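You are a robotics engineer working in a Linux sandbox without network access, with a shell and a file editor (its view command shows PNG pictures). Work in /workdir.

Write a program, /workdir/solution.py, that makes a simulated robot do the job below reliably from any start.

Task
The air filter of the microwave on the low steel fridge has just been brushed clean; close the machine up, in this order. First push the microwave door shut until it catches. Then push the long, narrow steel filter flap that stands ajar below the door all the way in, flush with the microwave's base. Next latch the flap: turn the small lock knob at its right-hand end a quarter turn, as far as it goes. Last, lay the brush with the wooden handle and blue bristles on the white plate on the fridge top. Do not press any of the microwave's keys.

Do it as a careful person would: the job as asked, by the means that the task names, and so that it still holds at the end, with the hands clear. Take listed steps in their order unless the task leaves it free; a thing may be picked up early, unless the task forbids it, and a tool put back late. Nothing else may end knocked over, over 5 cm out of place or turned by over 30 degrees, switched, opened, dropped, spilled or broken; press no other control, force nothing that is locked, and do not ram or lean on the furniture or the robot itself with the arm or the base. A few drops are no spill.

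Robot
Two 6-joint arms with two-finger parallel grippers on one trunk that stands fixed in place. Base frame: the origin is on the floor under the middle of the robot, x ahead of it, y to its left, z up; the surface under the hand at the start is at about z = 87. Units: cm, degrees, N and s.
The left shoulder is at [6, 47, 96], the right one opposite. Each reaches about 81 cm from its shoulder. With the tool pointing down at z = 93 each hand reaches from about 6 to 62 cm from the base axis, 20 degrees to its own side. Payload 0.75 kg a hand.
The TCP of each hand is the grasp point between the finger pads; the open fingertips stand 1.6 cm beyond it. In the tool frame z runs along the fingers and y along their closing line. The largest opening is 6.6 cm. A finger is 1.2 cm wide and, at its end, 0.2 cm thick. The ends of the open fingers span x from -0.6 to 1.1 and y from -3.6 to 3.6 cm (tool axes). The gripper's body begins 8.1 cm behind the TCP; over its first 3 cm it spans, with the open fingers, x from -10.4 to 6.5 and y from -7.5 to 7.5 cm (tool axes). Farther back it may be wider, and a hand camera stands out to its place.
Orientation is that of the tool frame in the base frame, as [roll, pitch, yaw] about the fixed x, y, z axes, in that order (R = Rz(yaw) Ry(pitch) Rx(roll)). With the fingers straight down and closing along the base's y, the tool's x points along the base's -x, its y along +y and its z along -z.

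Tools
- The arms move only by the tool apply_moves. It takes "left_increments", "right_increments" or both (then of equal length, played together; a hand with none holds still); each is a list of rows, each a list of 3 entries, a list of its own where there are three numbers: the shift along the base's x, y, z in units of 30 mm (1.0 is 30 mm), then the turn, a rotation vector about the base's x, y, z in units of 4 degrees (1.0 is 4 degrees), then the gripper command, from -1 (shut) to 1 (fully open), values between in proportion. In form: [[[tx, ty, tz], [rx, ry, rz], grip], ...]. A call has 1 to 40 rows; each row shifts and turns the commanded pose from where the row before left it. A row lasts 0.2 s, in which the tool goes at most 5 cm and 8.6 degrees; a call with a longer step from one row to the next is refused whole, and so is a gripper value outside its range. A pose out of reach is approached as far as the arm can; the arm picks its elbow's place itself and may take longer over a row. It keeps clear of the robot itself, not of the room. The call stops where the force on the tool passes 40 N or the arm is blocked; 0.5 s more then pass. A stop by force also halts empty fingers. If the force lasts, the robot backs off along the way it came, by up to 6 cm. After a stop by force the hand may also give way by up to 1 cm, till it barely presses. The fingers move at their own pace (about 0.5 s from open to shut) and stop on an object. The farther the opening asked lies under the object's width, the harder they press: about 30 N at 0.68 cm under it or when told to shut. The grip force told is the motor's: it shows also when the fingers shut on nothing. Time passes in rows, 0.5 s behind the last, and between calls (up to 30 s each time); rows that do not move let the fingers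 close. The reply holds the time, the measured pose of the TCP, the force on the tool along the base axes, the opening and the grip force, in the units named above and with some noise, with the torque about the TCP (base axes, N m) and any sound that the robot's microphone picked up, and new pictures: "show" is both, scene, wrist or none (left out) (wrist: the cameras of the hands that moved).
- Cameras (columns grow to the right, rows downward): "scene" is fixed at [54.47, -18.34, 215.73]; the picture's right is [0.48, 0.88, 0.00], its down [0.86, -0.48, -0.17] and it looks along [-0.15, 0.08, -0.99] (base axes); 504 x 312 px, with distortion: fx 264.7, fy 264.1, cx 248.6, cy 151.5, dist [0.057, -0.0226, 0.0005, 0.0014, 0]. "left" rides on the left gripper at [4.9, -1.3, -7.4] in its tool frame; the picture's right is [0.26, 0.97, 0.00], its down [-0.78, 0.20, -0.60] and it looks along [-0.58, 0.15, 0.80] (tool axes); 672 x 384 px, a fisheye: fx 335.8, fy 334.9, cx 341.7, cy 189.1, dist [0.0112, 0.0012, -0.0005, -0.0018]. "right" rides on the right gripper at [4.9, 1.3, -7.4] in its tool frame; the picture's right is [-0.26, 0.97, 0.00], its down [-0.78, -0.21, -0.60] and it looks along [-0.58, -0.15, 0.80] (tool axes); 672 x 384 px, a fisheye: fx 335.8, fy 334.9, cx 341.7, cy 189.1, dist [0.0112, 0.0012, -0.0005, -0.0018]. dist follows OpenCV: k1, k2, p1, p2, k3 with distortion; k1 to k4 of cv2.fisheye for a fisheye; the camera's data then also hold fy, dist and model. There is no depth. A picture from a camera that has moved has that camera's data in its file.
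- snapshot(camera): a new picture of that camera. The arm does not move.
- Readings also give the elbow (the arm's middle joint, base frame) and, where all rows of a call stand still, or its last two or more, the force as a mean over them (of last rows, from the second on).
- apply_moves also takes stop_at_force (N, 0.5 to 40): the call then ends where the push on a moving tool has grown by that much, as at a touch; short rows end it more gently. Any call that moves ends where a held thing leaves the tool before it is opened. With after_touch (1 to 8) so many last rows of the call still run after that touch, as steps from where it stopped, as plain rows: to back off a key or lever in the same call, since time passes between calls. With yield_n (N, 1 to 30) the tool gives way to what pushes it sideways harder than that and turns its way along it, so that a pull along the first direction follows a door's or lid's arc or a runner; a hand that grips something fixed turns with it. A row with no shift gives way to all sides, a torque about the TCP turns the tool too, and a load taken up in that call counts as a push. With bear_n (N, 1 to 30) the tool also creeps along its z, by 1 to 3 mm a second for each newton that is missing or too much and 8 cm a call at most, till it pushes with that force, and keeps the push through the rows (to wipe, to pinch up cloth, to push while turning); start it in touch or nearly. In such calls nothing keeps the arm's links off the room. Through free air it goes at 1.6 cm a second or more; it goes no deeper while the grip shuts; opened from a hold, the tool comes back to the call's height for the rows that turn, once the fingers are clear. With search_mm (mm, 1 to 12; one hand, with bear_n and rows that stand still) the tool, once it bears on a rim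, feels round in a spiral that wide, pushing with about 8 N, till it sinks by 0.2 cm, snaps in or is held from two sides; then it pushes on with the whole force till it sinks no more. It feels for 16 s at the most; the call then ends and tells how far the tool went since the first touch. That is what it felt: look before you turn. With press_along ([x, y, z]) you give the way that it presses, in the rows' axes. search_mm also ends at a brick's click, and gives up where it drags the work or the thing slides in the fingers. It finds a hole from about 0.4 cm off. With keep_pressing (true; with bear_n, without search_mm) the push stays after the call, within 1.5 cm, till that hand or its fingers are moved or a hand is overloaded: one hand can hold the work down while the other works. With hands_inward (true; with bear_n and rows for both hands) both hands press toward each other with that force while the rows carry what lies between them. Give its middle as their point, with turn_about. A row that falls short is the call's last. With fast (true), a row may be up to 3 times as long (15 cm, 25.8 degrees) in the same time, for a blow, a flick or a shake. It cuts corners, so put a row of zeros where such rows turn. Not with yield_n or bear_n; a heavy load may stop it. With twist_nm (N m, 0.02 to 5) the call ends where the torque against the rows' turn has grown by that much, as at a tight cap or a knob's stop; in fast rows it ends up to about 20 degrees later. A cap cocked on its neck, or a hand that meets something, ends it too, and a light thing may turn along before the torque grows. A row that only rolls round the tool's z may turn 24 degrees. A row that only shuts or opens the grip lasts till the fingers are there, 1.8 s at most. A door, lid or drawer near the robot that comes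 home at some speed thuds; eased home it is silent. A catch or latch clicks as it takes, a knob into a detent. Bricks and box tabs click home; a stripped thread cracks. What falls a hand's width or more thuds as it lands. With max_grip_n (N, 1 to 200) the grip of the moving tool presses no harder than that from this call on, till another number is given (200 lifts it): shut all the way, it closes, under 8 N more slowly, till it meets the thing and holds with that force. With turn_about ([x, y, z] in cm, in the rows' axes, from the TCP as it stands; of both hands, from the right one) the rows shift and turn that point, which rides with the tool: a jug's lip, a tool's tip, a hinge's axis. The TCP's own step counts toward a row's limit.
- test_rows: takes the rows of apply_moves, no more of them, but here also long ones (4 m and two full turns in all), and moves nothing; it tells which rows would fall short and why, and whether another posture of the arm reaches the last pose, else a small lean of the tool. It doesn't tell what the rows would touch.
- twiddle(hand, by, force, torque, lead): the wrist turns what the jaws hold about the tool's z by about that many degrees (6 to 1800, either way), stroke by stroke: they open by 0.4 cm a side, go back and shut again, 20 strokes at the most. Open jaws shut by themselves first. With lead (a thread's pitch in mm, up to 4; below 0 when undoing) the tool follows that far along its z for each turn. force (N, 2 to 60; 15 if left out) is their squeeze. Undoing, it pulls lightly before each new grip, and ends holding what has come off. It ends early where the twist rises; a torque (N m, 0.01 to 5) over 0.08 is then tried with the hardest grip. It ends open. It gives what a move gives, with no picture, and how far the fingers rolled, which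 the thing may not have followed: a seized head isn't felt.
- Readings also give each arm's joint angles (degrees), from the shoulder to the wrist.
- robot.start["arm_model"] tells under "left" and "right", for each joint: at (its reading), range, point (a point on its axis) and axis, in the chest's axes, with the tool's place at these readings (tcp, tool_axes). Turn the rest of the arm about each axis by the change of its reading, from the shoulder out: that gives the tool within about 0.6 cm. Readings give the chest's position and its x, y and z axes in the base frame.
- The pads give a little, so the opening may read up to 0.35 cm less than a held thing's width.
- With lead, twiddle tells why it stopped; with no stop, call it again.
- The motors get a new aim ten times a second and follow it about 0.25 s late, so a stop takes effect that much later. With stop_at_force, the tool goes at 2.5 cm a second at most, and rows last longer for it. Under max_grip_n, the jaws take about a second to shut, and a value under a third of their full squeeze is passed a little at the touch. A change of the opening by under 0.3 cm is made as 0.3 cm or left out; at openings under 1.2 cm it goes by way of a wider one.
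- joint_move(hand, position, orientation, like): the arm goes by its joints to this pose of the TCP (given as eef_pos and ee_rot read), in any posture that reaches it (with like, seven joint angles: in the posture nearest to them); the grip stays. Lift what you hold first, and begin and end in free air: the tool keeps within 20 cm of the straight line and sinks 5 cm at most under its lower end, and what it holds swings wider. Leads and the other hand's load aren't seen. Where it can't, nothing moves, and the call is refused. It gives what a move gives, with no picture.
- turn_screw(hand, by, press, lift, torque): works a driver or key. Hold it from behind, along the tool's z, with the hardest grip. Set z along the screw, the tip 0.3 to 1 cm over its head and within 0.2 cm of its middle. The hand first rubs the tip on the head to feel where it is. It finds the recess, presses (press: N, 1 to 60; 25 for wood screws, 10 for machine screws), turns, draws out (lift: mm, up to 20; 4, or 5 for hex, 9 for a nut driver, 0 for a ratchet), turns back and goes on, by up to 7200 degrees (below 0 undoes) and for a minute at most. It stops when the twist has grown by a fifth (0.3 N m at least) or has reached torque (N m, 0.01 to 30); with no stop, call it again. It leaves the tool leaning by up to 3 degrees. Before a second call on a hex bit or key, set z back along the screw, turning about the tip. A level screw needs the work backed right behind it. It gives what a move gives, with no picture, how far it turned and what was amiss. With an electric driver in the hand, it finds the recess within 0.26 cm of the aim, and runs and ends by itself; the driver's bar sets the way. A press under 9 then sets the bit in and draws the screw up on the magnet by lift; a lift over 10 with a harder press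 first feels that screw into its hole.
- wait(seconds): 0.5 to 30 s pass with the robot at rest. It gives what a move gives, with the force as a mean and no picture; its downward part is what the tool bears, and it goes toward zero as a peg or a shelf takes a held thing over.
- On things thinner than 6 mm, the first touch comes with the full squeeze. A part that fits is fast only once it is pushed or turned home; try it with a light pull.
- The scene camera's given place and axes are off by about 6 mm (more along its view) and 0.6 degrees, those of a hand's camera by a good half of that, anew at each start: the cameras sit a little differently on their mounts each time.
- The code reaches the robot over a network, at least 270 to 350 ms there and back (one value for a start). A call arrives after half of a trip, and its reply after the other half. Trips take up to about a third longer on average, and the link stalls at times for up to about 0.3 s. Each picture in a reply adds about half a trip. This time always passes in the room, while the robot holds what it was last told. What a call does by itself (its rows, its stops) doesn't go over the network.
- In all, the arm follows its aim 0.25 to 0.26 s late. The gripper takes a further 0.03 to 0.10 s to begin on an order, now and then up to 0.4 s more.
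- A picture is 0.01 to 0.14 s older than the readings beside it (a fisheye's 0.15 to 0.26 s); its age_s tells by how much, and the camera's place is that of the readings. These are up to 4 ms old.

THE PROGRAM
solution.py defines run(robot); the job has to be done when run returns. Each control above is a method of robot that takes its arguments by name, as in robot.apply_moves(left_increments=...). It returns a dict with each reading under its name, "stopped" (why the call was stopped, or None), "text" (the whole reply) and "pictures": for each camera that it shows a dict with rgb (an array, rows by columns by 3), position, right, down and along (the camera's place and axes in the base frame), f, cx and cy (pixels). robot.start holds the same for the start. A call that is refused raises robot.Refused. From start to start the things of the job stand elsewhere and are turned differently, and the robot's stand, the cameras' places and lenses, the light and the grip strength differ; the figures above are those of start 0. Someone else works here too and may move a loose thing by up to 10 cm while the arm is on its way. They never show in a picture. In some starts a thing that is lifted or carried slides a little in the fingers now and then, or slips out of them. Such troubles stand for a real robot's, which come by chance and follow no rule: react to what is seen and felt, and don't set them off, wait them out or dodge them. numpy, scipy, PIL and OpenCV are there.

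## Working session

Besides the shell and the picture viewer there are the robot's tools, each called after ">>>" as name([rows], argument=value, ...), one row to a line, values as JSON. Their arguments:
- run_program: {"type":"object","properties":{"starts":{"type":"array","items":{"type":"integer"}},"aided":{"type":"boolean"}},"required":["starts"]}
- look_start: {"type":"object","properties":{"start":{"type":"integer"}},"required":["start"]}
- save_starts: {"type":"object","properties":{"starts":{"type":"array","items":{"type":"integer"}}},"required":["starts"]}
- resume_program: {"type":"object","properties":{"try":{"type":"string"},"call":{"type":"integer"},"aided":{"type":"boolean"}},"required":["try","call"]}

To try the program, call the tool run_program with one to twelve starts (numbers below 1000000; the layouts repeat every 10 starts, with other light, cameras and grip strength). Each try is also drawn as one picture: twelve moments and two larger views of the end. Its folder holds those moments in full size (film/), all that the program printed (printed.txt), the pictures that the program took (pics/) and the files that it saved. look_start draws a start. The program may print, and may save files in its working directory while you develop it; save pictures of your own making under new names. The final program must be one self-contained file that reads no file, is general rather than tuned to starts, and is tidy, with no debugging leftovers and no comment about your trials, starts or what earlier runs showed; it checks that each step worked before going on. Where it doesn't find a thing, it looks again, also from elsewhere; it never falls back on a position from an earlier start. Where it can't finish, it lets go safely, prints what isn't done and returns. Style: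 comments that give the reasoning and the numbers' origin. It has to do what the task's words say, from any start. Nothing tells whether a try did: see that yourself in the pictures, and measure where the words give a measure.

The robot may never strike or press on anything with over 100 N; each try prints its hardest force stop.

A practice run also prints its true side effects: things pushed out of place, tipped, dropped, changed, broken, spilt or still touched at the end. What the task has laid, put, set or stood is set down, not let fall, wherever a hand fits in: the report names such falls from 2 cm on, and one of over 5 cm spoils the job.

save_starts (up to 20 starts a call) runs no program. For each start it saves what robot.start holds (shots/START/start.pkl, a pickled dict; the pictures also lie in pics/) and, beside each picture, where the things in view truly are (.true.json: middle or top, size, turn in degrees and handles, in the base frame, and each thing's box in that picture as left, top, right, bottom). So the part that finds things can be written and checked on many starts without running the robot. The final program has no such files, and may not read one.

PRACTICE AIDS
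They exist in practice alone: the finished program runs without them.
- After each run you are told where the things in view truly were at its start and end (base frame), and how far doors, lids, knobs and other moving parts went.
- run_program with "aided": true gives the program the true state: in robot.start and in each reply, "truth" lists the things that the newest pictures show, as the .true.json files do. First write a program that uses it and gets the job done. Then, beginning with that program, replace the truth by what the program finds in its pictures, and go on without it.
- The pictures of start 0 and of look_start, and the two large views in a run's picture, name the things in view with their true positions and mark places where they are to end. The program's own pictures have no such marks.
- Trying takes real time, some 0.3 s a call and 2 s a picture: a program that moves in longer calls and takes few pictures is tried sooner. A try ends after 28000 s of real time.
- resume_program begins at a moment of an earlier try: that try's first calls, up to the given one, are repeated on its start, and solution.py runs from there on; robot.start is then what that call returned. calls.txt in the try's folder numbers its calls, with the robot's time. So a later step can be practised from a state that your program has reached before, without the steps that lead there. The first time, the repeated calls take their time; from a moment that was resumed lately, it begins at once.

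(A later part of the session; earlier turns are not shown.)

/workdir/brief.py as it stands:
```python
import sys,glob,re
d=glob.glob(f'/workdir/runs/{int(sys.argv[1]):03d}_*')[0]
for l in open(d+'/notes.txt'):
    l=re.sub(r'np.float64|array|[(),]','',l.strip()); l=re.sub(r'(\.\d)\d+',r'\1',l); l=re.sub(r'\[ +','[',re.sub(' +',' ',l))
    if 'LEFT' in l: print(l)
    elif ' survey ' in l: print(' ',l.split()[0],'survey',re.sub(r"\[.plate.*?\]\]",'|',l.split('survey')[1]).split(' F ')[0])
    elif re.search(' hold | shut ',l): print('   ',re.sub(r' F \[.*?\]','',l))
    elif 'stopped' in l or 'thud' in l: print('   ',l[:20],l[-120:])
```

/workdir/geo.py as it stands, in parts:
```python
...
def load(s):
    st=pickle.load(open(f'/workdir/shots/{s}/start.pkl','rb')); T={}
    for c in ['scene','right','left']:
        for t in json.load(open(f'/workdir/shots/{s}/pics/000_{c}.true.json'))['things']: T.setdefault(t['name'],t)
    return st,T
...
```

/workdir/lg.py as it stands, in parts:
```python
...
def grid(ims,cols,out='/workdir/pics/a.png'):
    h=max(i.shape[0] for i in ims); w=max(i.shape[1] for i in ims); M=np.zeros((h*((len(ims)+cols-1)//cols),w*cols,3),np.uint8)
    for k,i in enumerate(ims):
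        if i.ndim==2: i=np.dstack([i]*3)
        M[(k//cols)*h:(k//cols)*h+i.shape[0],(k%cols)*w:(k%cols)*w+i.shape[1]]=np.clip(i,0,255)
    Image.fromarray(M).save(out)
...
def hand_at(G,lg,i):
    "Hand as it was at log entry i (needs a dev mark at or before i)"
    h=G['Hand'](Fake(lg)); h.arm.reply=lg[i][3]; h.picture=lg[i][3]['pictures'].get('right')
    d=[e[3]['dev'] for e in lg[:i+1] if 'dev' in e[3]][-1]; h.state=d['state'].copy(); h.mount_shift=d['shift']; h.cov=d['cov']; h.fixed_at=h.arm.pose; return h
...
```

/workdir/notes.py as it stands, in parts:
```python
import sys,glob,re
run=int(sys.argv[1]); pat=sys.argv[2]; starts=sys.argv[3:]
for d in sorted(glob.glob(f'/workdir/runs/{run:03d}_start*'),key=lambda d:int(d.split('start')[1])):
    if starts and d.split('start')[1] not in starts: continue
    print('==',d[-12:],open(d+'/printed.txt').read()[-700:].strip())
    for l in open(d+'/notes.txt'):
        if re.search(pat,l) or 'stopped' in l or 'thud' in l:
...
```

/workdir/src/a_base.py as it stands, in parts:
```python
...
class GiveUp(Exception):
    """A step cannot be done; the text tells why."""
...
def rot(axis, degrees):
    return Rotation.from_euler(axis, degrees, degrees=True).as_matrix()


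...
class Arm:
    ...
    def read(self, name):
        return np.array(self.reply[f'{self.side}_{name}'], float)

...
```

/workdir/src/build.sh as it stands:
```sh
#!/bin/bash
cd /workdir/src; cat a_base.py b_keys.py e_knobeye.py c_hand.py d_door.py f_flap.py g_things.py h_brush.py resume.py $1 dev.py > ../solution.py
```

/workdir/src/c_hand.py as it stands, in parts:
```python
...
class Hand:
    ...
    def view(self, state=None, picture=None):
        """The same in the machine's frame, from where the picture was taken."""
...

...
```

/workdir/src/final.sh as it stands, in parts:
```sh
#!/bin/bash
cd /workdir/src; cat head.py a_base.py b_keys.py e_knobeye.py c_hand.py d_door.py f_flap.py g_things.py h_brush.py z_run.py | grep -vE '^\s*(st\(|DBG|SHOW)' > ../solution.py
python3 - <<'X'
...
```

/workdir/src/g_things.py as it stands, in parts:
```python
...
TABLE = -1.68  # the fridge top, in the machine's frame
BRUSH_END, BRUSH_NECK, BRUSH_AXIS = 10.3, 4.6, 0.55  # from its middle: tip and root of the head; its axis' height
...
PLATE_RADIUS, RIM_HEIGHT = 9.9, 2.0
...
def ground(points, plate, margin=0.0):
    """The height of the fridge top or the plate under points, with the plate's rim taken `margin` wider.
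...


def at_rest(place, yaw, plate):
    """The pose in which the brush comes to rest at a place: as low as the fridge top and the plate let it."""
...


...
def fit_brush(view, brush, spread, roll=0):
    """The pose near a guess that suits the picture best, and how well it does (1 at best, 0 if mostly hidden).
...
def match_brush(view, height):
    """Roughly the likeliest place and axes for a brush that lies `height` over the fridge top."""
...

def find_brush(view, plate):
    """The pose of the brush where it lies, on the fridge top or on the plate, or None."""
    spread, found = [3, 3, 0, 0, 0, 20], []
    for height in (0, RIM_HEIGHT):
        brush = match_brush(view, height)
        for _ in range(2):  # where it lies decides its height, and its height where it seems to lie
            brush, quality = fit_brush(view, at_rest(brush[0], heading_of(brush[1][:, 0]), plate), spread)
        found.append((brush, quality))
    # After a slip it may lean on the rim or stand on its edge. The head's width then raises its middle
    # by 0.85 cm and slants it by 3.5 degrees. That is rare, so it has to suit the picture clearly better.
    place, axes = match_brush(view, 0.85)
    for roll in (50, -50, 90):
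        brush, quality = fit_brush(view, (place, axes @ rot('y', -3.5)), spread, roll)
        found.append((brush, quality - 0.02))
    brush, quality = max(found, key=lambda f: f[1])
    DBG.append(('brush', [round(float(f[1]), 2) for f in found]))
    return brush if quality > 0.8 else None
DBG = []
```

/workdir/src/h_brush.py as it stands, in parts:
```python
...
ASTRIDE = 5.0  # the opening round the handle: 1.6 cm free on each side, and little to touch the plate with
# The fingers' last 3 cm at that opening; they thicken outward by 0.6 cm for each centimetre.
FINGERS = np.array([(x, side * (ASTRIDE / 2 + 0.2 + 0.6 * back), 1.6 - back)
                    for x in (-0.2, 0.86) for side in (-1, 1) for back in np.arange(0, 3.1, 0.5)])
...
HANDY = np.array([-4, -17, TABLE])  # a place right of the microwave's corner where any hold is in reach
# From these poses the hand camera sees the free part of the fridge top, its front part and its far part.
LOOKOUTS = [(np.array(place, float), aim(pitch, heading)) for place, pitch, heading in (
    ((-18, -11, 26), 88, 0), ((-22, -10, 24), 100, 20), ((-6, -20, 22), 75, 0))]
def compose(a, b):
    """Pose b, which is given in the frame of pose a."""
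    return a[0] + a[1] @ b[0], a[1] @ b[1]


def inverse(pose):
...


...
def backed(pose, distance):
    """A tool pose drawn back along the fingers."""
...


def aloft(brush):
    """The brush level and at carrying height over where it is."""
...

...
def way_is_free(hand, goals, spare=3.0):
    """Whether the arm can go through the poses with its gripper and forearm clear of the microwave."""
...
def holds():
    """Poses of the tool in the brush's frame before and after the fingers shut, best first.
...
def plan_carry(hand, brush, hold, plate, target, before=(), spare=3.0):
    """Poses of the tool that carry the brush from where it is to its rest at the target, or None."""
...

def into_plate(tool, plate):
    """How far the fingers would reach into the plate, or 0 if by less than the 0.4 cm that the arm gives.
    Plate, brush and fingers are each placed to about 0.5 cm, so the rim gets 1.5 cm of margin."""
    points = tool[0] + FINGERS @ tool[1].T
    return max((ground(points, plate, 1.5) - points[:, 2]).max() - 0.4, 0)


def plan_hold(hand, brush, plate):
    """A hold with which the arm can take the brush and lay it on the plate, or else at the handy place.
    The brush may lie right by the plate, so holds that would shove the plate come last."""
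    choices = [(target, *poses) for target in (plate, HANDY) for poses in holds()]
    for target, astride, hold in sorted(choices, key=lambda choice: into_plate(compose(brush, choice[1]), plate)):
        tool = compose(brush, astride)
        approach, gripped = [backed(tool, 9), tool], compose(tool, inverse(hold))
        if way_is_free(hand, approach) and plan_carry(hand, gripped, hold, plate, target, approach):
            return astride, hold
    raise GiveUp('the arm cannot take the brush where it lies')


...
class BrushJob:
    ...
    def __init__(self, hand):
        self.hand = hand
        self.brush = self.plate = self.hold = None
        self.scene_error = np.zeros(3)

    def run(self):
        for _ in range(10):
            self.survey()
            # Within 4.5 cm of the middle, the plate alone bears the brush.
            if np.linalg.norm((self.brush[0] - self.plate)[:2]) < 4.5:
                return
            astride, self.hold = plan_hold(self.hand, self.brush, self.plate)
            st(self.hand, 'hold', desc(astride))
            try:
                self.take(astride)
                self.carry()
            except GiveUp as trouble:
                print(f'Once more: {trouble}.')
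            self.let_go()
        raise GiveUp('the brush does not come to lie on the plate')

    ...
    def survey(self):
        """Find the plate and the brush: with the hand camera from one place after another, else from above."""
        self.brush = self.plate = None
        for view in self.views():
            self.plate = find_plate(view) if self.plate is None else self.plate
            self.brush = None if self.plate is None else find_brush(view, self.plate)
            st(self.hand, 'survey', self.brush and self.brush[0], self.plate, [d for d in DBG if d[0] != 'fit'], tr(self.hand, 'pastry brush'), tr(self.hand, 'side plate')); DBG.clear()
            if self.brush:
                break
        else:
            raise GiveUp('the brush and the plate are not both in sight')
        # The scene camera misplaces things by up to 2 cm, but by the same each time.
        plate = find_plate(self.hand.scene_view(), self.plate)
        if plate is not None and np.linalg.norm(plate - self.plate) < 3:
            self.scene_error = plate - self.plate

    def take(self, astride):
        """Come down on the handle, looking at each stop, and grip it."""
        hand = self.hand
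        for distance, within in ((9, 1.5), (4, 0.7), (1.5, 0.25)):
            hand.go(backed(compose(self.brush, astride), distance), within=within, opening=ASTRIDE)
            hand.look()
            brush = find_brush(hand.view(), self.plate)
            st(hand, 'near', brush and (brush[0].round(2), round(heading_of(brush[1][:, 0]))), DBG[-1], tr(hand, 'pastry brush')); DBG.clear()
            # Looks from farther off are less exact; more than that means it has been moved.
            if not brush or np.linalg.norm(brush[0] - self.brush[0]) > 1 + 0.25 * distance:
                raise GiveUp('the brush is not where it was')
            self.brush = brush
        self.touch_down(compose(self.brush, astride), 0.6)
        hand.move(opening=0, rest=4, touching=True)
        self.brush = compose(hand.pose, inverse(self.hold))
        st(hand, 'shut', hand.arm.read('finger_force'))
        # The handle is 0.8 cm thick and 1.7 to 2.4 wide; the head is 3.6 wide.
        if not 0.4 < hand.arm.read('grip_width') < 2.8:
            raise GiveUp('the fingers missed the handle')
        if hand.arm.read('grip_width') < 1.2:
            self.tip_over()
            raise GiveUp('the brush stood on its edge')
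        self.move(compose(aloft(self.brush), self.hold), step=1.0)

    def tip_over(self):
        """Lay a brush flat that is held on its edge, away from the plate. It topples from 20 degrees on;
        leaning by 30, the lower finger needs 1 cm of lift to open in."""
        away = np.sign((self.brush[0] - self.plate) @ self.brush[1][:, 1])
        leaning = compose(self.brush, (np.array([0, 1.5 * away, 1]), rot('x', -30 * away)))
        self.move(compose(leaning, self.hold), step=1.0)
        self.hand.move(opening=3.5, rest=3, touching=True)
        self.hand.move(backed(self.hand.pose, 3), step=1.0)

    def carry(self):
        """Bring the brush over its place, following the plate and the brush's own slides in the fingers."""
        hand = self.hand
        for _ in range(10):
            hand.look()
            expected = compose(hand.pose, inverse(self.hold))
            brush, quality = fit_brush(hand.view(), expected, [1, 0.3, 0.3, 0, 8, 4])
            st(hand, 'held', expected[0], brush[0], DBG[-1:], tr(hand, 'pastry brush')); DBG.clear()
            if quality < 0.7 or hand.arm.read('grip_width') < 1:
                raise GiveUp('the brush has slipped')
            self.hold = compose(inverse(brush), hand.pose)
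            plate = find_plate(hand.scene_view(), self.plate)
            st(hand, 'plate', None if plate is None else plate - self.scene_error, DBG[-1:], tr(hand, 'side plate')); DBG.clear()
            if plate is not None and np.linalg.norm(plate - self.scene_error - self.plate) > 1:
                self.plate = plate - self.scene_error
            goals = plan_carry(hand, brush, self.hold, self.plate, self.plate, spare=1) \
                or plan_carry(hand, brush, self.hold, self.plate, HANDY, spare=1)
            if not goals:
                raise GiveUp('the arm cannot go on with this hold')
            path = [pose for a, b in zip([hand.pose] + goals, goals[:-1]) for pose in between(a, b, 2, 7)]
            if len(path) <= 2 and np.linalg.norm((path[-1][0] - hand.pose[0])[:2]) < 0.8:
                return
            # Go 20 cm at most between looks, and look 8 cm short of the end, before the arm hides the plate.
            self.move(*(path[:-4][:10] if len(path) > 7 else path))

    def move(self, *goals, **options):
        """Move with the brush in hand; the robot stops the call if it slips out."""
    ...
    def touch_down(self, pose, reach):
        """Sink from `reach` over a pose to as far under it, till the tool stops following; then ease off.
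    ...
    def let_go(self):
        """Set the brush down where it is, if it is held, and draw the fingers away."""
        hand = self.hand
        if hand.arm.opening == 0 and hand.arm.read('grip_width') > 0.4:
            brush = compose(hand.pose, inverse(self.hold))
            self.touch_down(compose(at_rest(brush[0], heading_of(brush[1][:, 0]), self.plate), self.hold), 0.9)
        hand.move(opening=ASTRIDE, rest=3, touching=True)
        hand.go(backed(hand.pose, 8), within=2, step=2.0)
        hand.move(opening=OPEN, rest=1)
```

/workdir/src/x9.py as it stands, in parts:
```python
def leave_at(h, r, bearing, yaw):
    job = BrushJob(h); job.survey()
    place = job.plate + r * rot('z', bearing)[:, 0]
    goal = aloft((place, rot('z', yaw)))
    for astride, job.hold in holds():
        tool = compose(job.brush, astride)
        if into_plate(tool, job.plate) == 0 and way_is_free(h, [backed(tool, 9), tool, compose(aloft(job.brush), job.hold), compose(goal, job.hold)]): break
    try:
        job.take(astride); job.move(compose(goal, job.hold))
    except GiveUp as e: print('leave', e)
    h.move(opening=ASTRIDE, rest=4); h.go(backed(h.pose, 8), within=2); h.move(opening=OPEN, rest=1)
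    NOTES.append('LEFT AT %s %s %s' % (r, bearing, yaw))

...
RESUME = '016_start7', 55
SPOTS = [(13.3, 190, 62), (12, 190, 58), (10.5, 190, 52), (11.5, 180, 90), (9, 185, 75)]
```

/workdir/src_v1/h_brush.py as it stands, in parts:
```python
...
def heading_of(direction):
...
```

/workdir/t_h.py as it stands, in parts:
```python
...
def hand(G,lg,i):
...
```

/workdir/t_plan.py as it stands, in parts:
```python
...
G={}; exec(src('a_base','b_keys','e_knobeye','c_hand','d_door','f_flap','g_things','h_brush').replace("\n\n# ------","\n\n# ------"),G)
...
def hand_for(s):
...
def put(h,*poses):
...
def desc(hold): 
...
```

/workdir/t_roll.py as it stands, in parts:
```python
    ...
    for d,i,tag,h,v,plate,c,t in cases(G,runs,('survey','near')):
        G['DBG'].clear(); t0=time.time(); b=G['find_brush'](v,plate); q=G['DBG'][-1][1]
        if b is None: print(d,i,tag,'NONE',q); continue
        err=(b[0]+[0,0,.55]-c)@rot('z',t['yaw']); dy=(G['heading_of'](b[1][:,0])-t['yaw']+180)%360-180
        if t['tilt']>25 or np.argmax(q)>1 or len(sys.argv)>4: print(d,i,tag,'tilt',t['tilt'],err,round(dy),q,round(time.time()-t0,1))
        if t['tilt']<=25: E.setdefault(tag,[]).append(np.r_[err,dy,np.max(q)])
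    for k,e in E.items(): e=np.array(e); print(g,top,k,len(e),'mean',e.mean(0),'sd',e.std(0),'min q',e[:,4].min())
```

```bash
cd /workdir/src; python3 - <<'E'
def sub(p,*pairs):
    s=open(p).read()
    for a,b in pairs:
        assert s.count(a)==1,(p,a,s.count(a))
        s=s.replace(a,b)
    open(p,'w').write(s)
s=open('g_things.py').read()
sub('g_things.py',(s[s.index('def find_brush('):],'''def find_brush(view, plate):
    """The pose of the brush where it lies (None if it is not seen), and whether it is rolled.

    After a slip it may stand on its edge, or lean on the rim with its lower edge on the fridge top.
    The head's width then raises its middle by 0.85 cm and slants it by 3.5 degrees.
    """
    found = []
    for height, rolls in ((0, (0, 50, -50, 90)), (RIM_HEIGHT, (0, 90))):
        guess = match_brush(view, height)
        for roll in rolls:
            brush = guess
            for _ in range(2):  # where it lies decides its height, and its height where it seems to lie
                yaw = heading_of(brush[1][:, 0])
                place, axes = at_rest(brush[0], yaw, plate)
                if roll and not height:
                    place[2], axes = TABLE, rot('z', yaw)
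                if roll:
                    place, axes = place + [0, 0, 0.85], axes @ rot('y', -3.5)
                brush, quality = fit_brush(view, (place, axes), [3, 3, 0, 0, 0, 20], roll)
            # Seen from the side, rolled looks much like flat; it is rare, so it has to suit clearly better.
            found.append((quality - 0.02 * bool(roll), brush, bool(roll)))
    quality, brush, rolled = max(found, key=lambda f: f[0])
    DBG.append(('brush', [round(float(f[0]), 2) for f in found]))
    return (brush, rolled) if quality > 0.8 else (None, False)
DBG = []
'''))
s=open('h_brush.py').read()
sub('h_brush.py',
('''        self.brush = self.plate = self.hold = None
''','''        self.brush = self.plate = self.hold = None
        self.rolled = False
'''),
('''            if np.linalg.norm((self.brush[0] - self.plate)[:2]) < 4.5:
''','''            if np.linalg.norm((self.brush[0] - self.plate)[:2]) < 4.5 and not self.rolled:
'''),
('''            self.brush = None if self.plate is None else find_brush(view, self.plate)
''','''            if self.plate is not None:
                self.brush, self.rolled = find_brush(view, self.plate)
'''),
('''            brush = find_brush(hand.view(), self.plate)
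''','''            brush, self.rolled = find_brush(hand.view(), self.plate)
'''),
('''        # The handle is 0.8 cm thick and 1.7 to 2.4 wide; the head is 3.6 wide.
        if not 0.4 < hand.arm.read('grip_width') < 2.8:
            raise GiveUp('the fingers missed the handle')
        if hand.arm.read('grip_width') < 1.2:
            self.tip_over()
            raise GiveUp('the brush stood on its edge')
''','''        if not ON_EDGE < hand.arm.read('grip_width') < BY_HEAD:
            raise GiveUp('the fingers missed the handle')
        if self.rolled or hand.arm.read('grip_width') < FLAT:
            self.tip_over()
            raise GiveUp('the brush did not lie flat')
'''),
(s[s.index('    def tip_over('):s.index('    def carry(')],'''    def tip_over(self):
        """Let a rolled brush settle flat, by leaning it on toward the plate. On its edge it topples from
        20 degrees on; at 30, the lower finger needs 1 cm of lift to open in."""
        beside = (self.brush[0] - self.plate) @ self.brush[1][:, 1]
        # If it lies along the rim, first make room there for the head's width.
        shift = np.array([0, 4.5 * np.sign(beside) * (abs(beside) > 7), 1])
        leaning = compose(compose(self.brush, (shift, rot('x', 30 * np.sign(beside)))), self.hold)
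        if way_is_free(self.hand, [leaning, backed(leaning, 8)], 0):
            self.move(leaning, step=1.0)
            self.hand.move(opening=3.5, rest=3, touching=True)
            self.hand.move(backed(leaning, 3), step=1.0)

'''),
("hand.arm.read('grip_width') < 1:","hand.arm.read('grip_width') < FLAT:"),
("hand.arm.read('grip_width') > 0.4:","hand.arm.read('grip_width') > ON_EDGE:"),
('''# The fingers' last 3 cm''','''# The least that the grip reads on the handle's 0.8 cm thickness, on its 1.75 cm width, and on the head.
ON_EDGE, FLAT, BY_HEAD = 0.4, 1.5, 2.8
# The fingers' last 3 cm'''),
)
E
cd ..; sed -i "s/b=G\['find_brush'\](v,plate)/b,rl=G['find_brush'](v,plate)/; s/np.argmax(q)>1/rl/; s/print(d,i,tag,'tilt',t\['tilt'\],err/print(d,i,tag,rl,'tilt',t['tilt'],err/; s/np.r_\[err,dy,np.max(q)\]/np.r_[err,dy,np.max(q),max(q[0],q[4])-max(q[1],q[2],q[3],q[5])]/; s/e\[:,4\].min())/e[:,4].min(),'least margin',np.sort(e[:,5])[:4])/" t_roll.py; export OMP_NUM_THREADS=1; (python3 t_roll.py g_things 0.55 020 | head -9 ; python3 t_roll.py g_things 0.55 019 | head -6) > /tmp/c & python3 t_roll.py g_things 0.55 014,016 > /tmp/b; wait; cat /tmp/b /tmp/c
```

```text
g_things 0.55 survey 24 mean [-0.14 -0.03 -0.02  0.05  0.97  0.04] sd [0.16 0.17 0.06 0.52 0.01 0.02] min q 0.95 least margin [0.01 0.01 0.02 0.03]
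g_things 0.55 near 42 mean [-0.12 -0.06 -0.05 -0.29  0.96  0.12] sd [0.14 0.32 0.   0.4  0.01 0.04] min q 0.94 least margin [0.06 0.07 0.07 0.08]
/020_start7 22 survey False tilt 41 [-0.15  0.24  0.35] 3 [0.97, 0.68, 0.96, 0.95, 0.98, 0.95] 2.9
/020_start7 25 near True tilt 41 [-0.1  -0.39 -0.02] 1 [0.93, 0.87, 0.95, 0.73, 0.93, 0.75] 3.4
/020_start7 27 near True tilt 41 [-0.34 -0.32 -0.04] 1 [0.9, 0.84, 0.94, 0.69, 0.9, 0.76] 3.9
/020_start7 29 near True tilt 41 [-0.04 -0.33 -0.12] 1 [0.84, 0.84, 0.94, 0.3, 0.89, 0.38] 3.7
/020_start7 58 survey True tilt 89 [ 1.85 -1.26 -1.81] 2 [0.83, 0.88, 0.84, 0.93, 0.81, 0.92] 2.8
/020_start7 61 survey True tilt 89 [ 2.05 -1.25 -1.81] 2 [0.83, 0.86, 0.86, 0.94, 0.82, 0.93] 3.1
/020_start7 64 near True tilt 89 [-3.09 -0.17 -0.37] -179 [0.71, 0.79, 0.77, 0.95, 0.72, 0.95] 2.3
/020_start7 69 survey True tilt 89 [ 1.93 -1.24 -1.81] 3 [0.8, 0.88, 0.84, 0.93, 0.8, 0.93] 3.0
/020_start7 72 survey True tilt 89 [ 2.   -1.27 -1.81] 2 [0.82, 0.86, 0.85, 0.94, 0.82, 0.93] 2.9
/019_start7 22 survey False tilt 48 [-0.21  0.2   0.39] 4 [0.97, 0.68, 0.96, 0.95, 0.98, 0.95] 3.1
/019_start7 25 near True tilt 48 [ 0.1  -0.39 -0.02] 1 [0.9, 0.87, 0.95, 0.73, 0.9, 0.76] 3.7
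/019_start7 27 near True tilt 48 [ 0.06 -0.41 -0.03] 1 [0.85, 0.85, 0.95, 0.76, 0.89, 0.8] 4.0
/019_start7 29 near True tilt 48 [ 0.26 -0.42 -0.09] 1 [0.8, 0.84, 0.95, 0.44, 0.84, 0.43] 3.8
/019_start7 48 survey False tilt 90 [-0.24 -0.02  0.34] 3 [0.95, 0.75, 0.93, 0.95, 0.95, 0.95] 2.9
/019_start7 51 near True tilt 90 [ 0.29 -0.45 -0.1 ] 1 [0.75, 0.83, 0.75, 0.96, 0.76, 0.96] 2.9
```

```bash
cd /workdir/src; python3 - <<'E'
s=open('g_things.py').read()
a=s.index("    found = []\n    for height, rolls"); b=s.index("    quality, brush, rolled = max(")
s=s[:a]+'''    low, high, found = match_brush(view, 0), match_brush(view, RIM_HEIGHT), []
    outside = np.linalg.norm((low[0] - plate)[:2]) > PLATE_RADIUS
    for brush, roll in [(low, 0), (high, 0), (low, 90)] + outside * [(low, 50), (low, -50)]:
        for _ in range(2):  # where it lies decides its height, and its height where it seems to lie
            yaw = heading_of(brush[1][:, 0])
            rest = (np.r_[brush[0][:2], TABLE], rot('z', yaw)) if roll and outside else at_rest(brush[0], yaw, plate)
            if roll:
                rest = rest[0] + [0, 0, 0.85], rest[1] @ rot('y', -3.5)
            brush, quality = fit_brush(view, rest, [3, 3, 0, 0, 0, 20], roll)
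        # Seen from the side, rolled looks much like flat; it is rare, so it has to suit clearly better.
        found.append((quality - 0.02 * bool(roll), brush, bool(roll)))
'''+s[b:]
s=s.replace("+ outside * [(low, 50), (low, -50)]:","+ ([(low, 50), (low, -50)] if outside else []):")
open('g_things.py','w').write(s)
E
cd ..; sed -i "s/max(q\[0\],q\[4\])-max(q\[1\],q\[2\],q\[3\],q\[5\])/max(q[:2])-max(q[2:])/; s/E.setdefault(tag,\[\])/E.setdefault(tag+str(len(q)),[])/" t_roll.py; export OMP_NUM_THREADS=1; (python3 t_roll.py g_things 0.55 020 | sed -n '4,8p' ; python3 t_roll.py g_things 0.55 019 | sed -n '4,6p') > /tmp/c 2>/dev/null & python3 t_roll.py g_things 0.55 013,014,016 > /tmp/b; wait; cat /tmp/b /tmp/c; src/build.sh x9.py
```

```text
g_things 0.55 survey5 16 mean [-0.17 -0.04 -0.05  0.03  0.97  0.04] sd [0.15 0.18 0.   0.59 0.   0.01] min q 0.97 least margin [0.01 0.01 0.02 0.03]
g_things 0.55 near5 48 mean [-0.11 -0.08 -0.05 -0.28  0.96  0.12] sd [0.14 0.31 0.   0.42 0.01 0.04] min q 0.94 least margin [0.06 0.07 0.07 0.09]
g_things 0.55 survey3 12 mean [-0.08 -0.04  0.03 -0.    0.95  0.09] sd [0.16 0.16 0.06 0.4  0.   0.03] min q 0.95 least margin [0.05 0.07 0.07 0.08]
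/020_start7 29 near True tilt 41 [-0.04 -0.33 -0.12] 1 [0.84, 0.89, 0.3, 0.84, 0.94] 3.6
/020_start7 58 survey True tilt 89 [-0.44 -0.03  0.15] 2 [0.83, 0.81, 0.91] 1.8
/020_start7 61 survey True tilt 89 [-0.26  0.01  0.15] 2 [0.83, 0.82, 0.92] 2.0
/020_start7 64 near True tilt 89 [-4.45 -0.18 -0.27] -179 [0.71, 0.72, 0.94] 1.5
/020_start7 69 survey True tilt 89 [-0.37  0.02  0.15] 2 [0.8, 0.8, 0.92] 1.6
/019_start7 29 near True tilt 48 [ 0.26 -0.42 -0.09] 1 [0.8, 0.84, 0.44, 0.84, 0.95] 3.9
/019_start7 48 survey False tilt 90 [-0.24 -0.02  0.34] 3 [0.95, 0.95, 0.95, 0.75, 0.93] 2.7
/019_start7 51 near True tilt 90 [ 0.27 -0.45 -0.12] 1 [0.75, 0.76, 0.96, 0.83, 0.75] 2.4
```

>>> resume_program(try="016_start7", call=55, aided=true)

```text
start 7: the program ran to its end; ended at 839 s after 328 calls; force stops 0; side effects: plate was pushed out of place; picture: runs/021_start7/film.png
truly, at the start (base frame, cm): microwave door middle [37.5, 20.7, 107.2], turned to 20.0 degrees (shut 0.0, open 105.0); air filter flap middle [39.8, 15.0, 88.6], turned to 15.0 degrees (shut 0.0, open 60.0); filter lock knob middle [32.8, -9.1, 88.7], turned to 90.0 degrees (shut 0.0, open 90.0); pastry brush middle [44.3, -30.7, 87.6], turned 74.0 degrees; side plate middle [63.4, -27.6, 88.0], turned 71.0 degrees; number two key middle [44.0, -9.7, 113.1], slid to -0.0 (shut 0.0, open 0.2); number four key middle [44.0, -9.7, 109.6], slid to -0.0 (shut 0.0, open 0.2); number six key middle [44.0, -9.7, 106.1], slid to -0.0 (shut 0.0, open 0.2); number eight key middle [44.0, -9.7, 102.5], slid to -0.0 (shut 0.0, open 0.2); number zero key middle [44.0, -9.7, 99.0], slid to -0.0 (shut 0.0, open 0.2); ten more seconds key middle [44.0, -8.6, 96.2], slid to -0.0 (shut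 0.0, open 0.2); chicken wing flat middle [55.9, 16.8, 96.3], turned -66.0 degrees
truly, at the end (base frame, cm): microwave door middle [44.9, 19.4, 107.2], turned to 0.0 degrees (shut 0.0, open 105.0); air filter flap middle [46.6, 14.2, 88.6], turned to 0.0 degrees (shut 0.0, open 60.0); filter lock knob middle [46.1, -11.0, 88.6], turned to -0.0 degrees (shut 0.0, open 90.0); pastry brush middle [64.9, -30.1, 87.6], turned 17.0 degrees; side plate middle [75.4, -35.2, 88.3], turned 56.0 degrees; number eight key middle [44.0, -9.7, 102.5], slid to -0.0 (shut 0.0, open 0.2); number six key middle [44.0, -9.7, 106.1], slid to -0.0 (shut 0.0, open 0.2); number zero key middle [44.0, -9.7, 99.0], slid to -0.0 (shut 0.0, open 0.2); number four key middle [44.0, -9.7, 109.6], slid to -0.0 (shut 0.0, open 0.2); ten more seconds key middle [44.0, -8.6, 96.2], slid to -0.0 (shut 0.0, open 0.2); number two key middle [44.0, -9.7, 113.1], slid to -0.0 (shut 0.0, open 0.2); number seven key middle [44.0, -7.4, 102.5], slid to -0.0 (shut 0.0, open 0.2); number five key middle [44.0, -7.4, 106.1], slid to -0.0 (shut 0.0, open 0.2); number nine key middle [44.0, -7.4, 99.0], slid to -0.0 (shut 0.0, open 0.2); number three key middle [44.0, -7.4, 109.6], slid to -0.0 (shut 0.0, open 0.2); number one key middle [44.0, -7.4, 113.1], slid to -0.0 (shut 0.0, open 0.2)
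truly, parts that move: microwave door turns from 0 (shut) to 105 (open) degrees: 20 at the start, 0 to 20 on the way, 0 at the end; air filter flap turns from 0 (shut) to 60 (open) degrees: 15 at the start, 0 to 15 on the way, 0 at the end; filter lock knob turns from 0 (shut) to 90 (open) degrees: 90 at the start, -0 to 90 on the way, -0 at the end; number two key slides from 0 (shut) to 2 (open) mm: -0 at the start, -0 to -0 on the way, -0 at the end; number four key slides from 0 (shut) to 2 (open) mm: -0 at the start, -0 to -0 on the way, -0 at the end; number six key slides from 0 (shut) to 2 (open) mm: -0 at the start, -0 to -0 on the way, -0 at the end; number eight key slides from 0 (shut) to 2 (open) mm: -0 at the start, -0 to -0 on the way, -0 at the end; number zero key slides from 0 (shut) to 2 (open) mm: -0 at the start, -0 to -0 on the way, -0 at the end
Once more: the brush did not lie flat.
done (13.3, 190, 62)
done (12, 190, 58)
done (10.5, 190, 52)
Once more: stopped in row 3 (right hand): the held thing left the tool.
Once more: the brush has slipped.
Once more: the brush is not where it was.
Once more: the brush is not where it was.
Once more: the brush is not where it was.
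Once more: the brush is not where it was.
Once more: the brush is not where it was.
Once more: the brush is not where it was.
Once more: the brush is not where it was.
Once more: the brush is not where it was.
GAVE UP (11.5, 180, 90) the brush does not come to lie on the plate
```

```bash
cd /workdir; sed -i 's/(\\.\\d)\\d+/(\\.\\d\\d)\\d+/' brief.py; python3 brief.py 21 | cut -c1-120
```

```text
  2 survey  [0.45 -19.97 -1.68] [19.6 -16.68 -1.68] | [0.4 -19.8 -1.1] 74.0 0 [19.5 -16.7 -0.7] 71.0 0
    15 shut 25.0 1.89
LEFT AT 13.3 190 62
  22 survey  [6.92 -18.9 -1.68] [19.82 -16.79 -1.68] | [6.2 -18.6 -0.4] 63.0 40 [19.5 -16.7 -0.7] 71.0 0
    23 hold 60 0 -3 6.59
    36 shut 25.2 1.46
  44 survey  [2.53 -16.96 -1.68] [19.66 -16.78 -1.68] | [2.5 -16.8 -1.1] 63.0 0 [19.5 -16.7 -0.7] 71.0 0
    45 hold 60 0 0 6.59
    57 shut 25.3 1.89
  75 survey  [18.23 -17.33 0.16] [19.67 -16.67 -1.68] | [18.4 -17.3 0.7] 20.0 1 [19.5 -16.7 -0.7] 71.0 0
  78 survey  [18.32 -17.38 0.16] [19.67 -16.76 -1.68] | [18.4 -17.3 0.7] 20.0 1 [19.5 -16.7 -0.7] 71.0 0
    92 shut 25.1 1.89
LEFT AT 12 190 58
  99 survey  [7.26 -19.15 -0.34] [19.56 -16.65 -1.68] | [7.2 -19. 0.2] 60.0 15 [19.5 -16.7 -0.7] 71.0 0
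    100 hold 60 0 3 6.58
    113 shut 24.5 2.43
  135 survey  [17.93 -17.25 0.15] [19.19 -16.78 -1.68] | [18. -17.2 0.7] 19.0 1 [19. -16.8 -0.7] 69.0 0
  138 survey  [17.89 -17.29 0.15] [19.19 -16.83 -1.68] | [18. -17.2 0.7] 19.0 1 [19. -16.8 -0.7] 69.0 0
    152 shut 24.8 1.87
LEFT AT 10.5 190 52
  159 survey  [8.65 -18.75 0.13] [19.04 -16.73 -1.68] | [8.6 -18.4 0.8] 52.0 7 [19.1 -16.8 -0.7] 69.0 0
    160 hold 60 0 0 6.59
    173 shut 24.9 1.86
  191 survey  [17.94 -17.2 0.28] [18.77 -16.96 -1.68] | [18.1 -17.1 0.8] 18.0 0 [18.8 -16.9 -0.7] 66.0 0
  194 survey  [18.07 -17.17 0.28] [18.88 -16.93 -1.68] | [18.1 -17.1 0.8] 18.0 0 [18.8 -16.9 -0.7] 66.0 0
    208 shut 25.3 1.82
LEFT AT 11.5 180 90
  215 survey  [7.38 -16.92 -1.68] [19.16 -17.06 -1.68] | [7.2 -16.7 -1.1] 89.0 0 [18.8 -16.9 -0.7] 66.0 0
    216 hold 45 -30 -6 6.59
    228 shut 24.9 1.82
  234 survey  [8.64 -16.55 -1.68] [19.6 -17.2 -1.68] | [8.4 -16.3 -1.1] 76.0 0 [19.1 -17.1 -0.7] 65.0 0
    235 hold 60 -30 -6 6.58
    248 shut 25.0 1.65
  266 survey  [21.22 -19.32 -1.68] [31.7 -24.46 -1.68] | [21. -19.2 -1.1] 17.0 1 [31.5 -24.3 -0.4] 56.0 4
    267 hold 60 0 -3 6.59
  274 survey  [20.75 -18.71 -0.83] [31.55 -24.31 -1.68] | [21. -19.2 -1.1] 17.0 1 [31.5 -24.3 -0.4] 56.0 4
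    275 hold 60 0 -3 6.59
  282 survey  [20.8 -18.75 -0.83] [31.51 -24.36 -1.68] | [21. -19.2 -1.1] 17.0 1 [31.5 -24.3 -0.4] 56.0 4
    283 hold 60 0 -3 6.59
  290 survey  [20.77 -18.75 -0.83] [31.55 -24.36 -1.68] | [21. -19.2 -1.1] 17.0 1 [31.5 -24.3 -0.4] 56.0 4
    291 hold 60 0 -3 6.59
  298 survey  [20.82 -18.7 -0.83] [31.58 -24.36 -1.68] | [21. -19.2 -1.1] 17.0 1 [31.5 -24.3 -0.4] 56.0 4
    299 hold 60 0 -3 6.59
  306 survey  [20.86 -18.76 -0.83] [31.72 -24.49 -1.68] | [21. -19.2 -1.1] 17.0 1 [31.5 -24.3 -0.4] 56.0 4
    307 hold 60 0 -3 6.59
  314 survey  [20.77 -18.74 -0.83] [31.56 -24.38 -1.68] | [21. -19.2 -1.1] 17.0 1 [31.5 -24.3 -0.4] 56.0 4
    315 hold 60 0 -3 6.59
  322 survey  [20.83 -18.77 -0.83] [31.67 -24.48 -1.68] | [21. -19.2 -1.1] 17.0 1 [31.5 -24.3 -0.4] 56.0 4
    323 hold 60 0 -3 6.59
```

```bash
cd /workdir; python3 notes.py 21 'held|near|plate|shut' | awk '$1>=216 && $1<=265' | cut -c1-190; python3 - <<'E'
import pickle,sys
sys.path.insert(0,'/workdir')
from lg import *
lg=pickle.load(open('/workdir/runs/021_start7/log.pkl','rb'))
ims=[]
for i,e in enumerate(lg):
    if 214<=i<=267:
        for k,p in e[3].get('pictures',{}).items():
            if k=='right':
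                im=cv2.resize(np.asarray(p['rgb']),(384,220)).copy(); cv2.putText(im,str(i),(3,16),0,.6,(255,255,0),2); ims.append(im)
grid(ims,4,'/workdir/pics/p21.png')
E
```

```text
218 near [7.48 -16.79 -1.68] 89 'brush' [0.93 0.93 0.71 0.75 0.68] [7.2 -16.7 -1.1] 89.0 0 F [-11 4 -1] 4.99
220 near [7.37 -17.18 -1.68] 89 'brush' [0.92 0.92 0.79 0.84 0.77] [7.2 -16.7 -1.1] 89.0 0 F [-12 -2 2] 4.99
222 near [7.38 -17.5 -1.68] 87 'brush' [0.89 -0.1 0.78 0.88 0.78] [7.2 -16.7 -1.1] 89.0 0 F [1 0 5] 4.99
228 shut 24.9 F [1 -1 -3] 1.82
234 survey [8.64 -16.55 -1.68] [19.6 -17.2 -1.68] ['plate' 0.75 'brush' [0.97 0.97 0.95 0.77 0.93]] [8.4 -16.3 -1.1] 76.0 0 [19.1 -17.1 -0.7] 65.0 0 F [-5 -10 -9] 6.58
237 near [8.62 -16.48 -1.68] 77 'brush' [0.95 0.95 0.92 0.87 0.78] [8.4 -16.3 -1.1] 76.0 0 F [-11 -1 1] 4.98
239 near [8.52 -16.51 -1.68] 76 'brush' [0.89 0.94 0.9 0.84 0.88] [8.4 -16.3 -1.1] 76.0 0 F [-11 -2 2] 4.98
242 near [8.51 -16.48 -1.68] 76 'brush' [0.94 0.95 0.71 0.84 0.66] [8.4 -16.3 -1.1] 76.0 0 F [-2 -1 2] 4.98
248 shut 25.0 F [9 3 0] 1.65
250 held [10.61 -17.93 1.63] [10.71 -17.78 0.41] ['fit' 0 [0.2 0. -1.2 -0. 7.7 0.1] 0.87] [10.8 -17.4 0.9] 46.0 12 F [3 0 -10] 1.63
251 plate [22.07 -18.99 -1.68] ['plate' 0.73] [21.5 -18.9 -0.1] 67.0 7 F [3 0 -10] 1.63
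253 held [21.03 -19.15 2.72] [21.28 -19.07 2.43] ['fit' 0 [0.3 0. -0.3 -0. 5.4 0.6] 0.43] [20.9 -19.1 1.6] 17.0 16 F [-14 -5 0] 1.63
```

View /workdir/pics/p21.png

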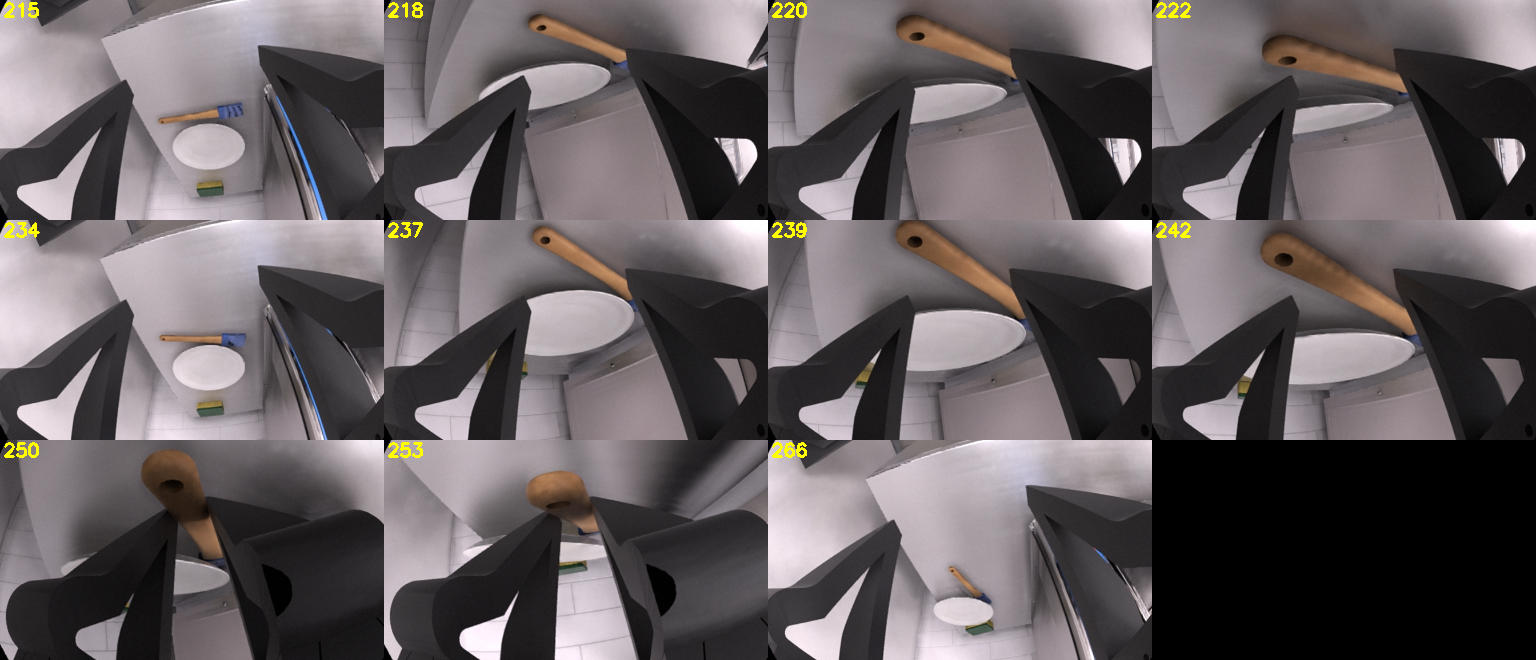

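```bash
cd /workdir/src; python3 - <<'E'
def sub(p,*pairs):
    s=open(p).read()
    for a,b in pairs:
        assert s.count(a)==1,(p,a,s.count(a))
        s=s.replace(a,b)
    open(p,'w').write(s)
s=open('h_brush.py').read()
sub('h_brush.py',
(s[s.index('def into_plate('):s.index("    raise GiveUp('the arm cannot take the brush where it lies')")],
'''def from_plate(brush, plate):
    """The level way from the plate's middle to the nearest point of the brush's axis."""
    along = np.clip((plate - brush[0]) @ brush[1][:, 0], -BRUSH_END, BRUSH_END)
    return (brush[0] + along * brush[1][:, 0] - plate) * [1, 1, 0]


def plan_lift(brush, hold, plate):
    """Poses of the tool that raise the brush. On the fridge top its head may reach under the rim and
    would lift the plate, so it is first drawn 2.5 cm clear: half the head's width, and a margin."""
    way = from_plate(brush, plate)
    short = max(PLATE_RADIUS + 2.5 - np.linalg.norm(way), 0) if brush[0][2] < TABLE + 0.3 else 0
    clear = brush[0] + short * way / (np.linalg.norm(way) + 1e-9) + [0, 0, 0.3], brush[1]
    return [compose(pose, hold) for pose in (clear, aloft(clear))]


def shove(brush, astride, hold, plate):
    """By how many whole cm a hold might shove the plate, with the fingers or with the brush as they turn it.
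    The rim is taken 1 cm wider, for the errors of sight; the arm gives by 0.4 cm where a finger lands."""
    tool = compose(brush, astride)
    fingers = tool[0] + FINGERS @ tool[1].T
    fingers = fingers[fingers[:, 2] < ground(fingers, plate, 1) - 0.4]
    before, after = (np.linalg.norm(from_plate(pose, plate)) for pose in (brush, compose(tool, inverse(hold))))
    depths = PLATE_RADIUS + 1 - np.linalg.norm((fingers - plate)[:, :2], axis=1)
    return round(max(0, min(before, PLATE_RADIUS + 2) - after, *depths))


def plan_hold(hand, brush, plate):
    """A hold with which the arm can take the brush and lay it on the plate, or else at the handy place.
    The brush may lie right by the plate, so holds that would shove the plate come last."""
    choices = [(target, *poses) for target in (plate, HANDY) for poses in holds()]
    for target, astride, hold in sorted(choices, key=lambda choice: shove(brush, *choice[1:], plate)):
        tool = compose(brush, astride)
        way = [backed(tool, 9), tool, *plan_lift(compose(tool, inverse(hold)), hold, plate)]
        if way_is_free(hand, way) and plan_carry(hand, compose(way[-1], inverse(hold)), hold, plate, target, way):
            return astride, hold
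'''),
('''        self.touch_down(compose(self.brush, astride), 0.6)
        hand.move(opening=0, rest=4, touching=True)
        self.brush = compose(hand.pose, inverse(self.hold))
''','''        tool = compose(self.brush, astride)
        self.touch_down(tool, 0.6)
        hand.move(opening=0, rest=4, touching=True)
        self.brush = compose(tool, inverse(self.hold))
'''),
("        self.move(compose(aloft(self.brush), self.hold), step=1.0)\n","        self.move(*plan_lift(self.brush, self.hold, self.plate), step=1.0)\n"),
('''20 degrees on; at 30, the lower finger needs 1 cm of lift to open in."""''','''20 degrees on; at 30, the lower finger needs 0.5 cm of lift to open in."""'''),
("(abs(beside) > 7), 1])","(abs(beside) > 7), 0.5])"),
)
s=open('g_things.py').read()
a=s.index("    low, high, found = "); b=s.index("        # Seen from the side, rolled")
s=s[:a]+'''    low, high, found = match_brush(view, 0), match_brush(view, RIM_HEIGHT), []
    # With its middle outside the plate, an end may as well lie under the rim as on it.
    outside = np.linalg.norm((low[0] - plate)[:2]) > PLATE_RADIUS
    rolls = (0, 90, 50, -50) if outside else (0, 90)
    for brush, on_table, roll in [(high, False, 0)] + [(low, outside, roll) for roll in rolls]:
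        for _ in range(2):  # where it lies decides its height, and its height where it seems to lie
            yaw = heading_of(brush[1][:, 0])
            rest = (np.r_[brush[0][:2], TABLE], rot('z', yaw)) if on_table else at_rest(brush[0], yaw, plate)
            if roll:
                rest = rest[0] + [0, 0, 0.85], rest[1] @ rot('y', -3.5)
            brush, quality = fit_brush(view, rest, [3, 3, 0, 0, 0, 20], roll)
'''+s[b:]
open('g_things.py','w').write(s)
s=open('x9.py').read()
s=s.replace("into_plate(tool, job.plate) == 0","shove(job.brush, astride, job.hold, job.plate) == 0")
s=s.replace("SPOTS = [(13.3, 190, 62), (12, 190, 58), (10.5, 190, 52), (11.5, 180, 90), (9, 185, 75)]","SPOTS = [(11.5, 180, 90), (9, 185, 75), (12.6, 190, 60), (14.5, 195, 66), (11.2, 190, 56)]")
open('x9.py','w').write(s)
E
./build.sh x9.py; cd ..; cat > t_661.py <<'E'
from t_plan import *
h,T,O=hand_for(7); put(h,G['LOOKOUTS'][0]); TB=G['TABLE']
for b,y,p in (((7.38,-16.92),89,(19.16,-17.06)),((8.64,-16.55),76,(19.6,-17.2)),((6.49,-19.1),62,(19.9,-16.7)),((0.4,-19.8),74,(19.5,-16.7))):
    plate=np.r_[p,TB]; br=(np.r_[b,TB],rot('z',y)); t=time.time()
    a,hold=G['plan_hold'](h,br,plate); print(b,y,desc(a),G['shove'](br,a,hold,plate),round(time.time()-t,1), [(desc(a),G['shove'](br,a,hd,plate)) for a,hd in G['holds']() if desc(a)[:2]==(60,0)])
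E
python3 t_661.py
```

```text
(7.38, -16.92) 89 (45, 0, -6) 0 0.2 [((60, 0, 0), 2), ((60, 0, 3), 2), ((60, 0, -3), 2), ((60, 0, -6), 1)]
(8.64, -16.55) 76 (60, 0, -6) 0 0.1 [((60, 0, 0), 3), ((60, 0, 3), 3), ((60, 0, -3), 2), ((60, 0, -6), 0)]
(6.49, -19.1) 62 (60, 0, 0) 0 0.1 [((60, 0, 0), 0), ((60, 0, 3), 2), ((60, 0, -3), 0), ((60, 0, -6), 0)]
(0.4, -19.8) 74 (60, 0, 0) 0 0.1 [((60, 0, 0), 0), ((60, 0, 3), 0), ((60, 0, -3), 0), ((60, 0, -6), 0)]
```

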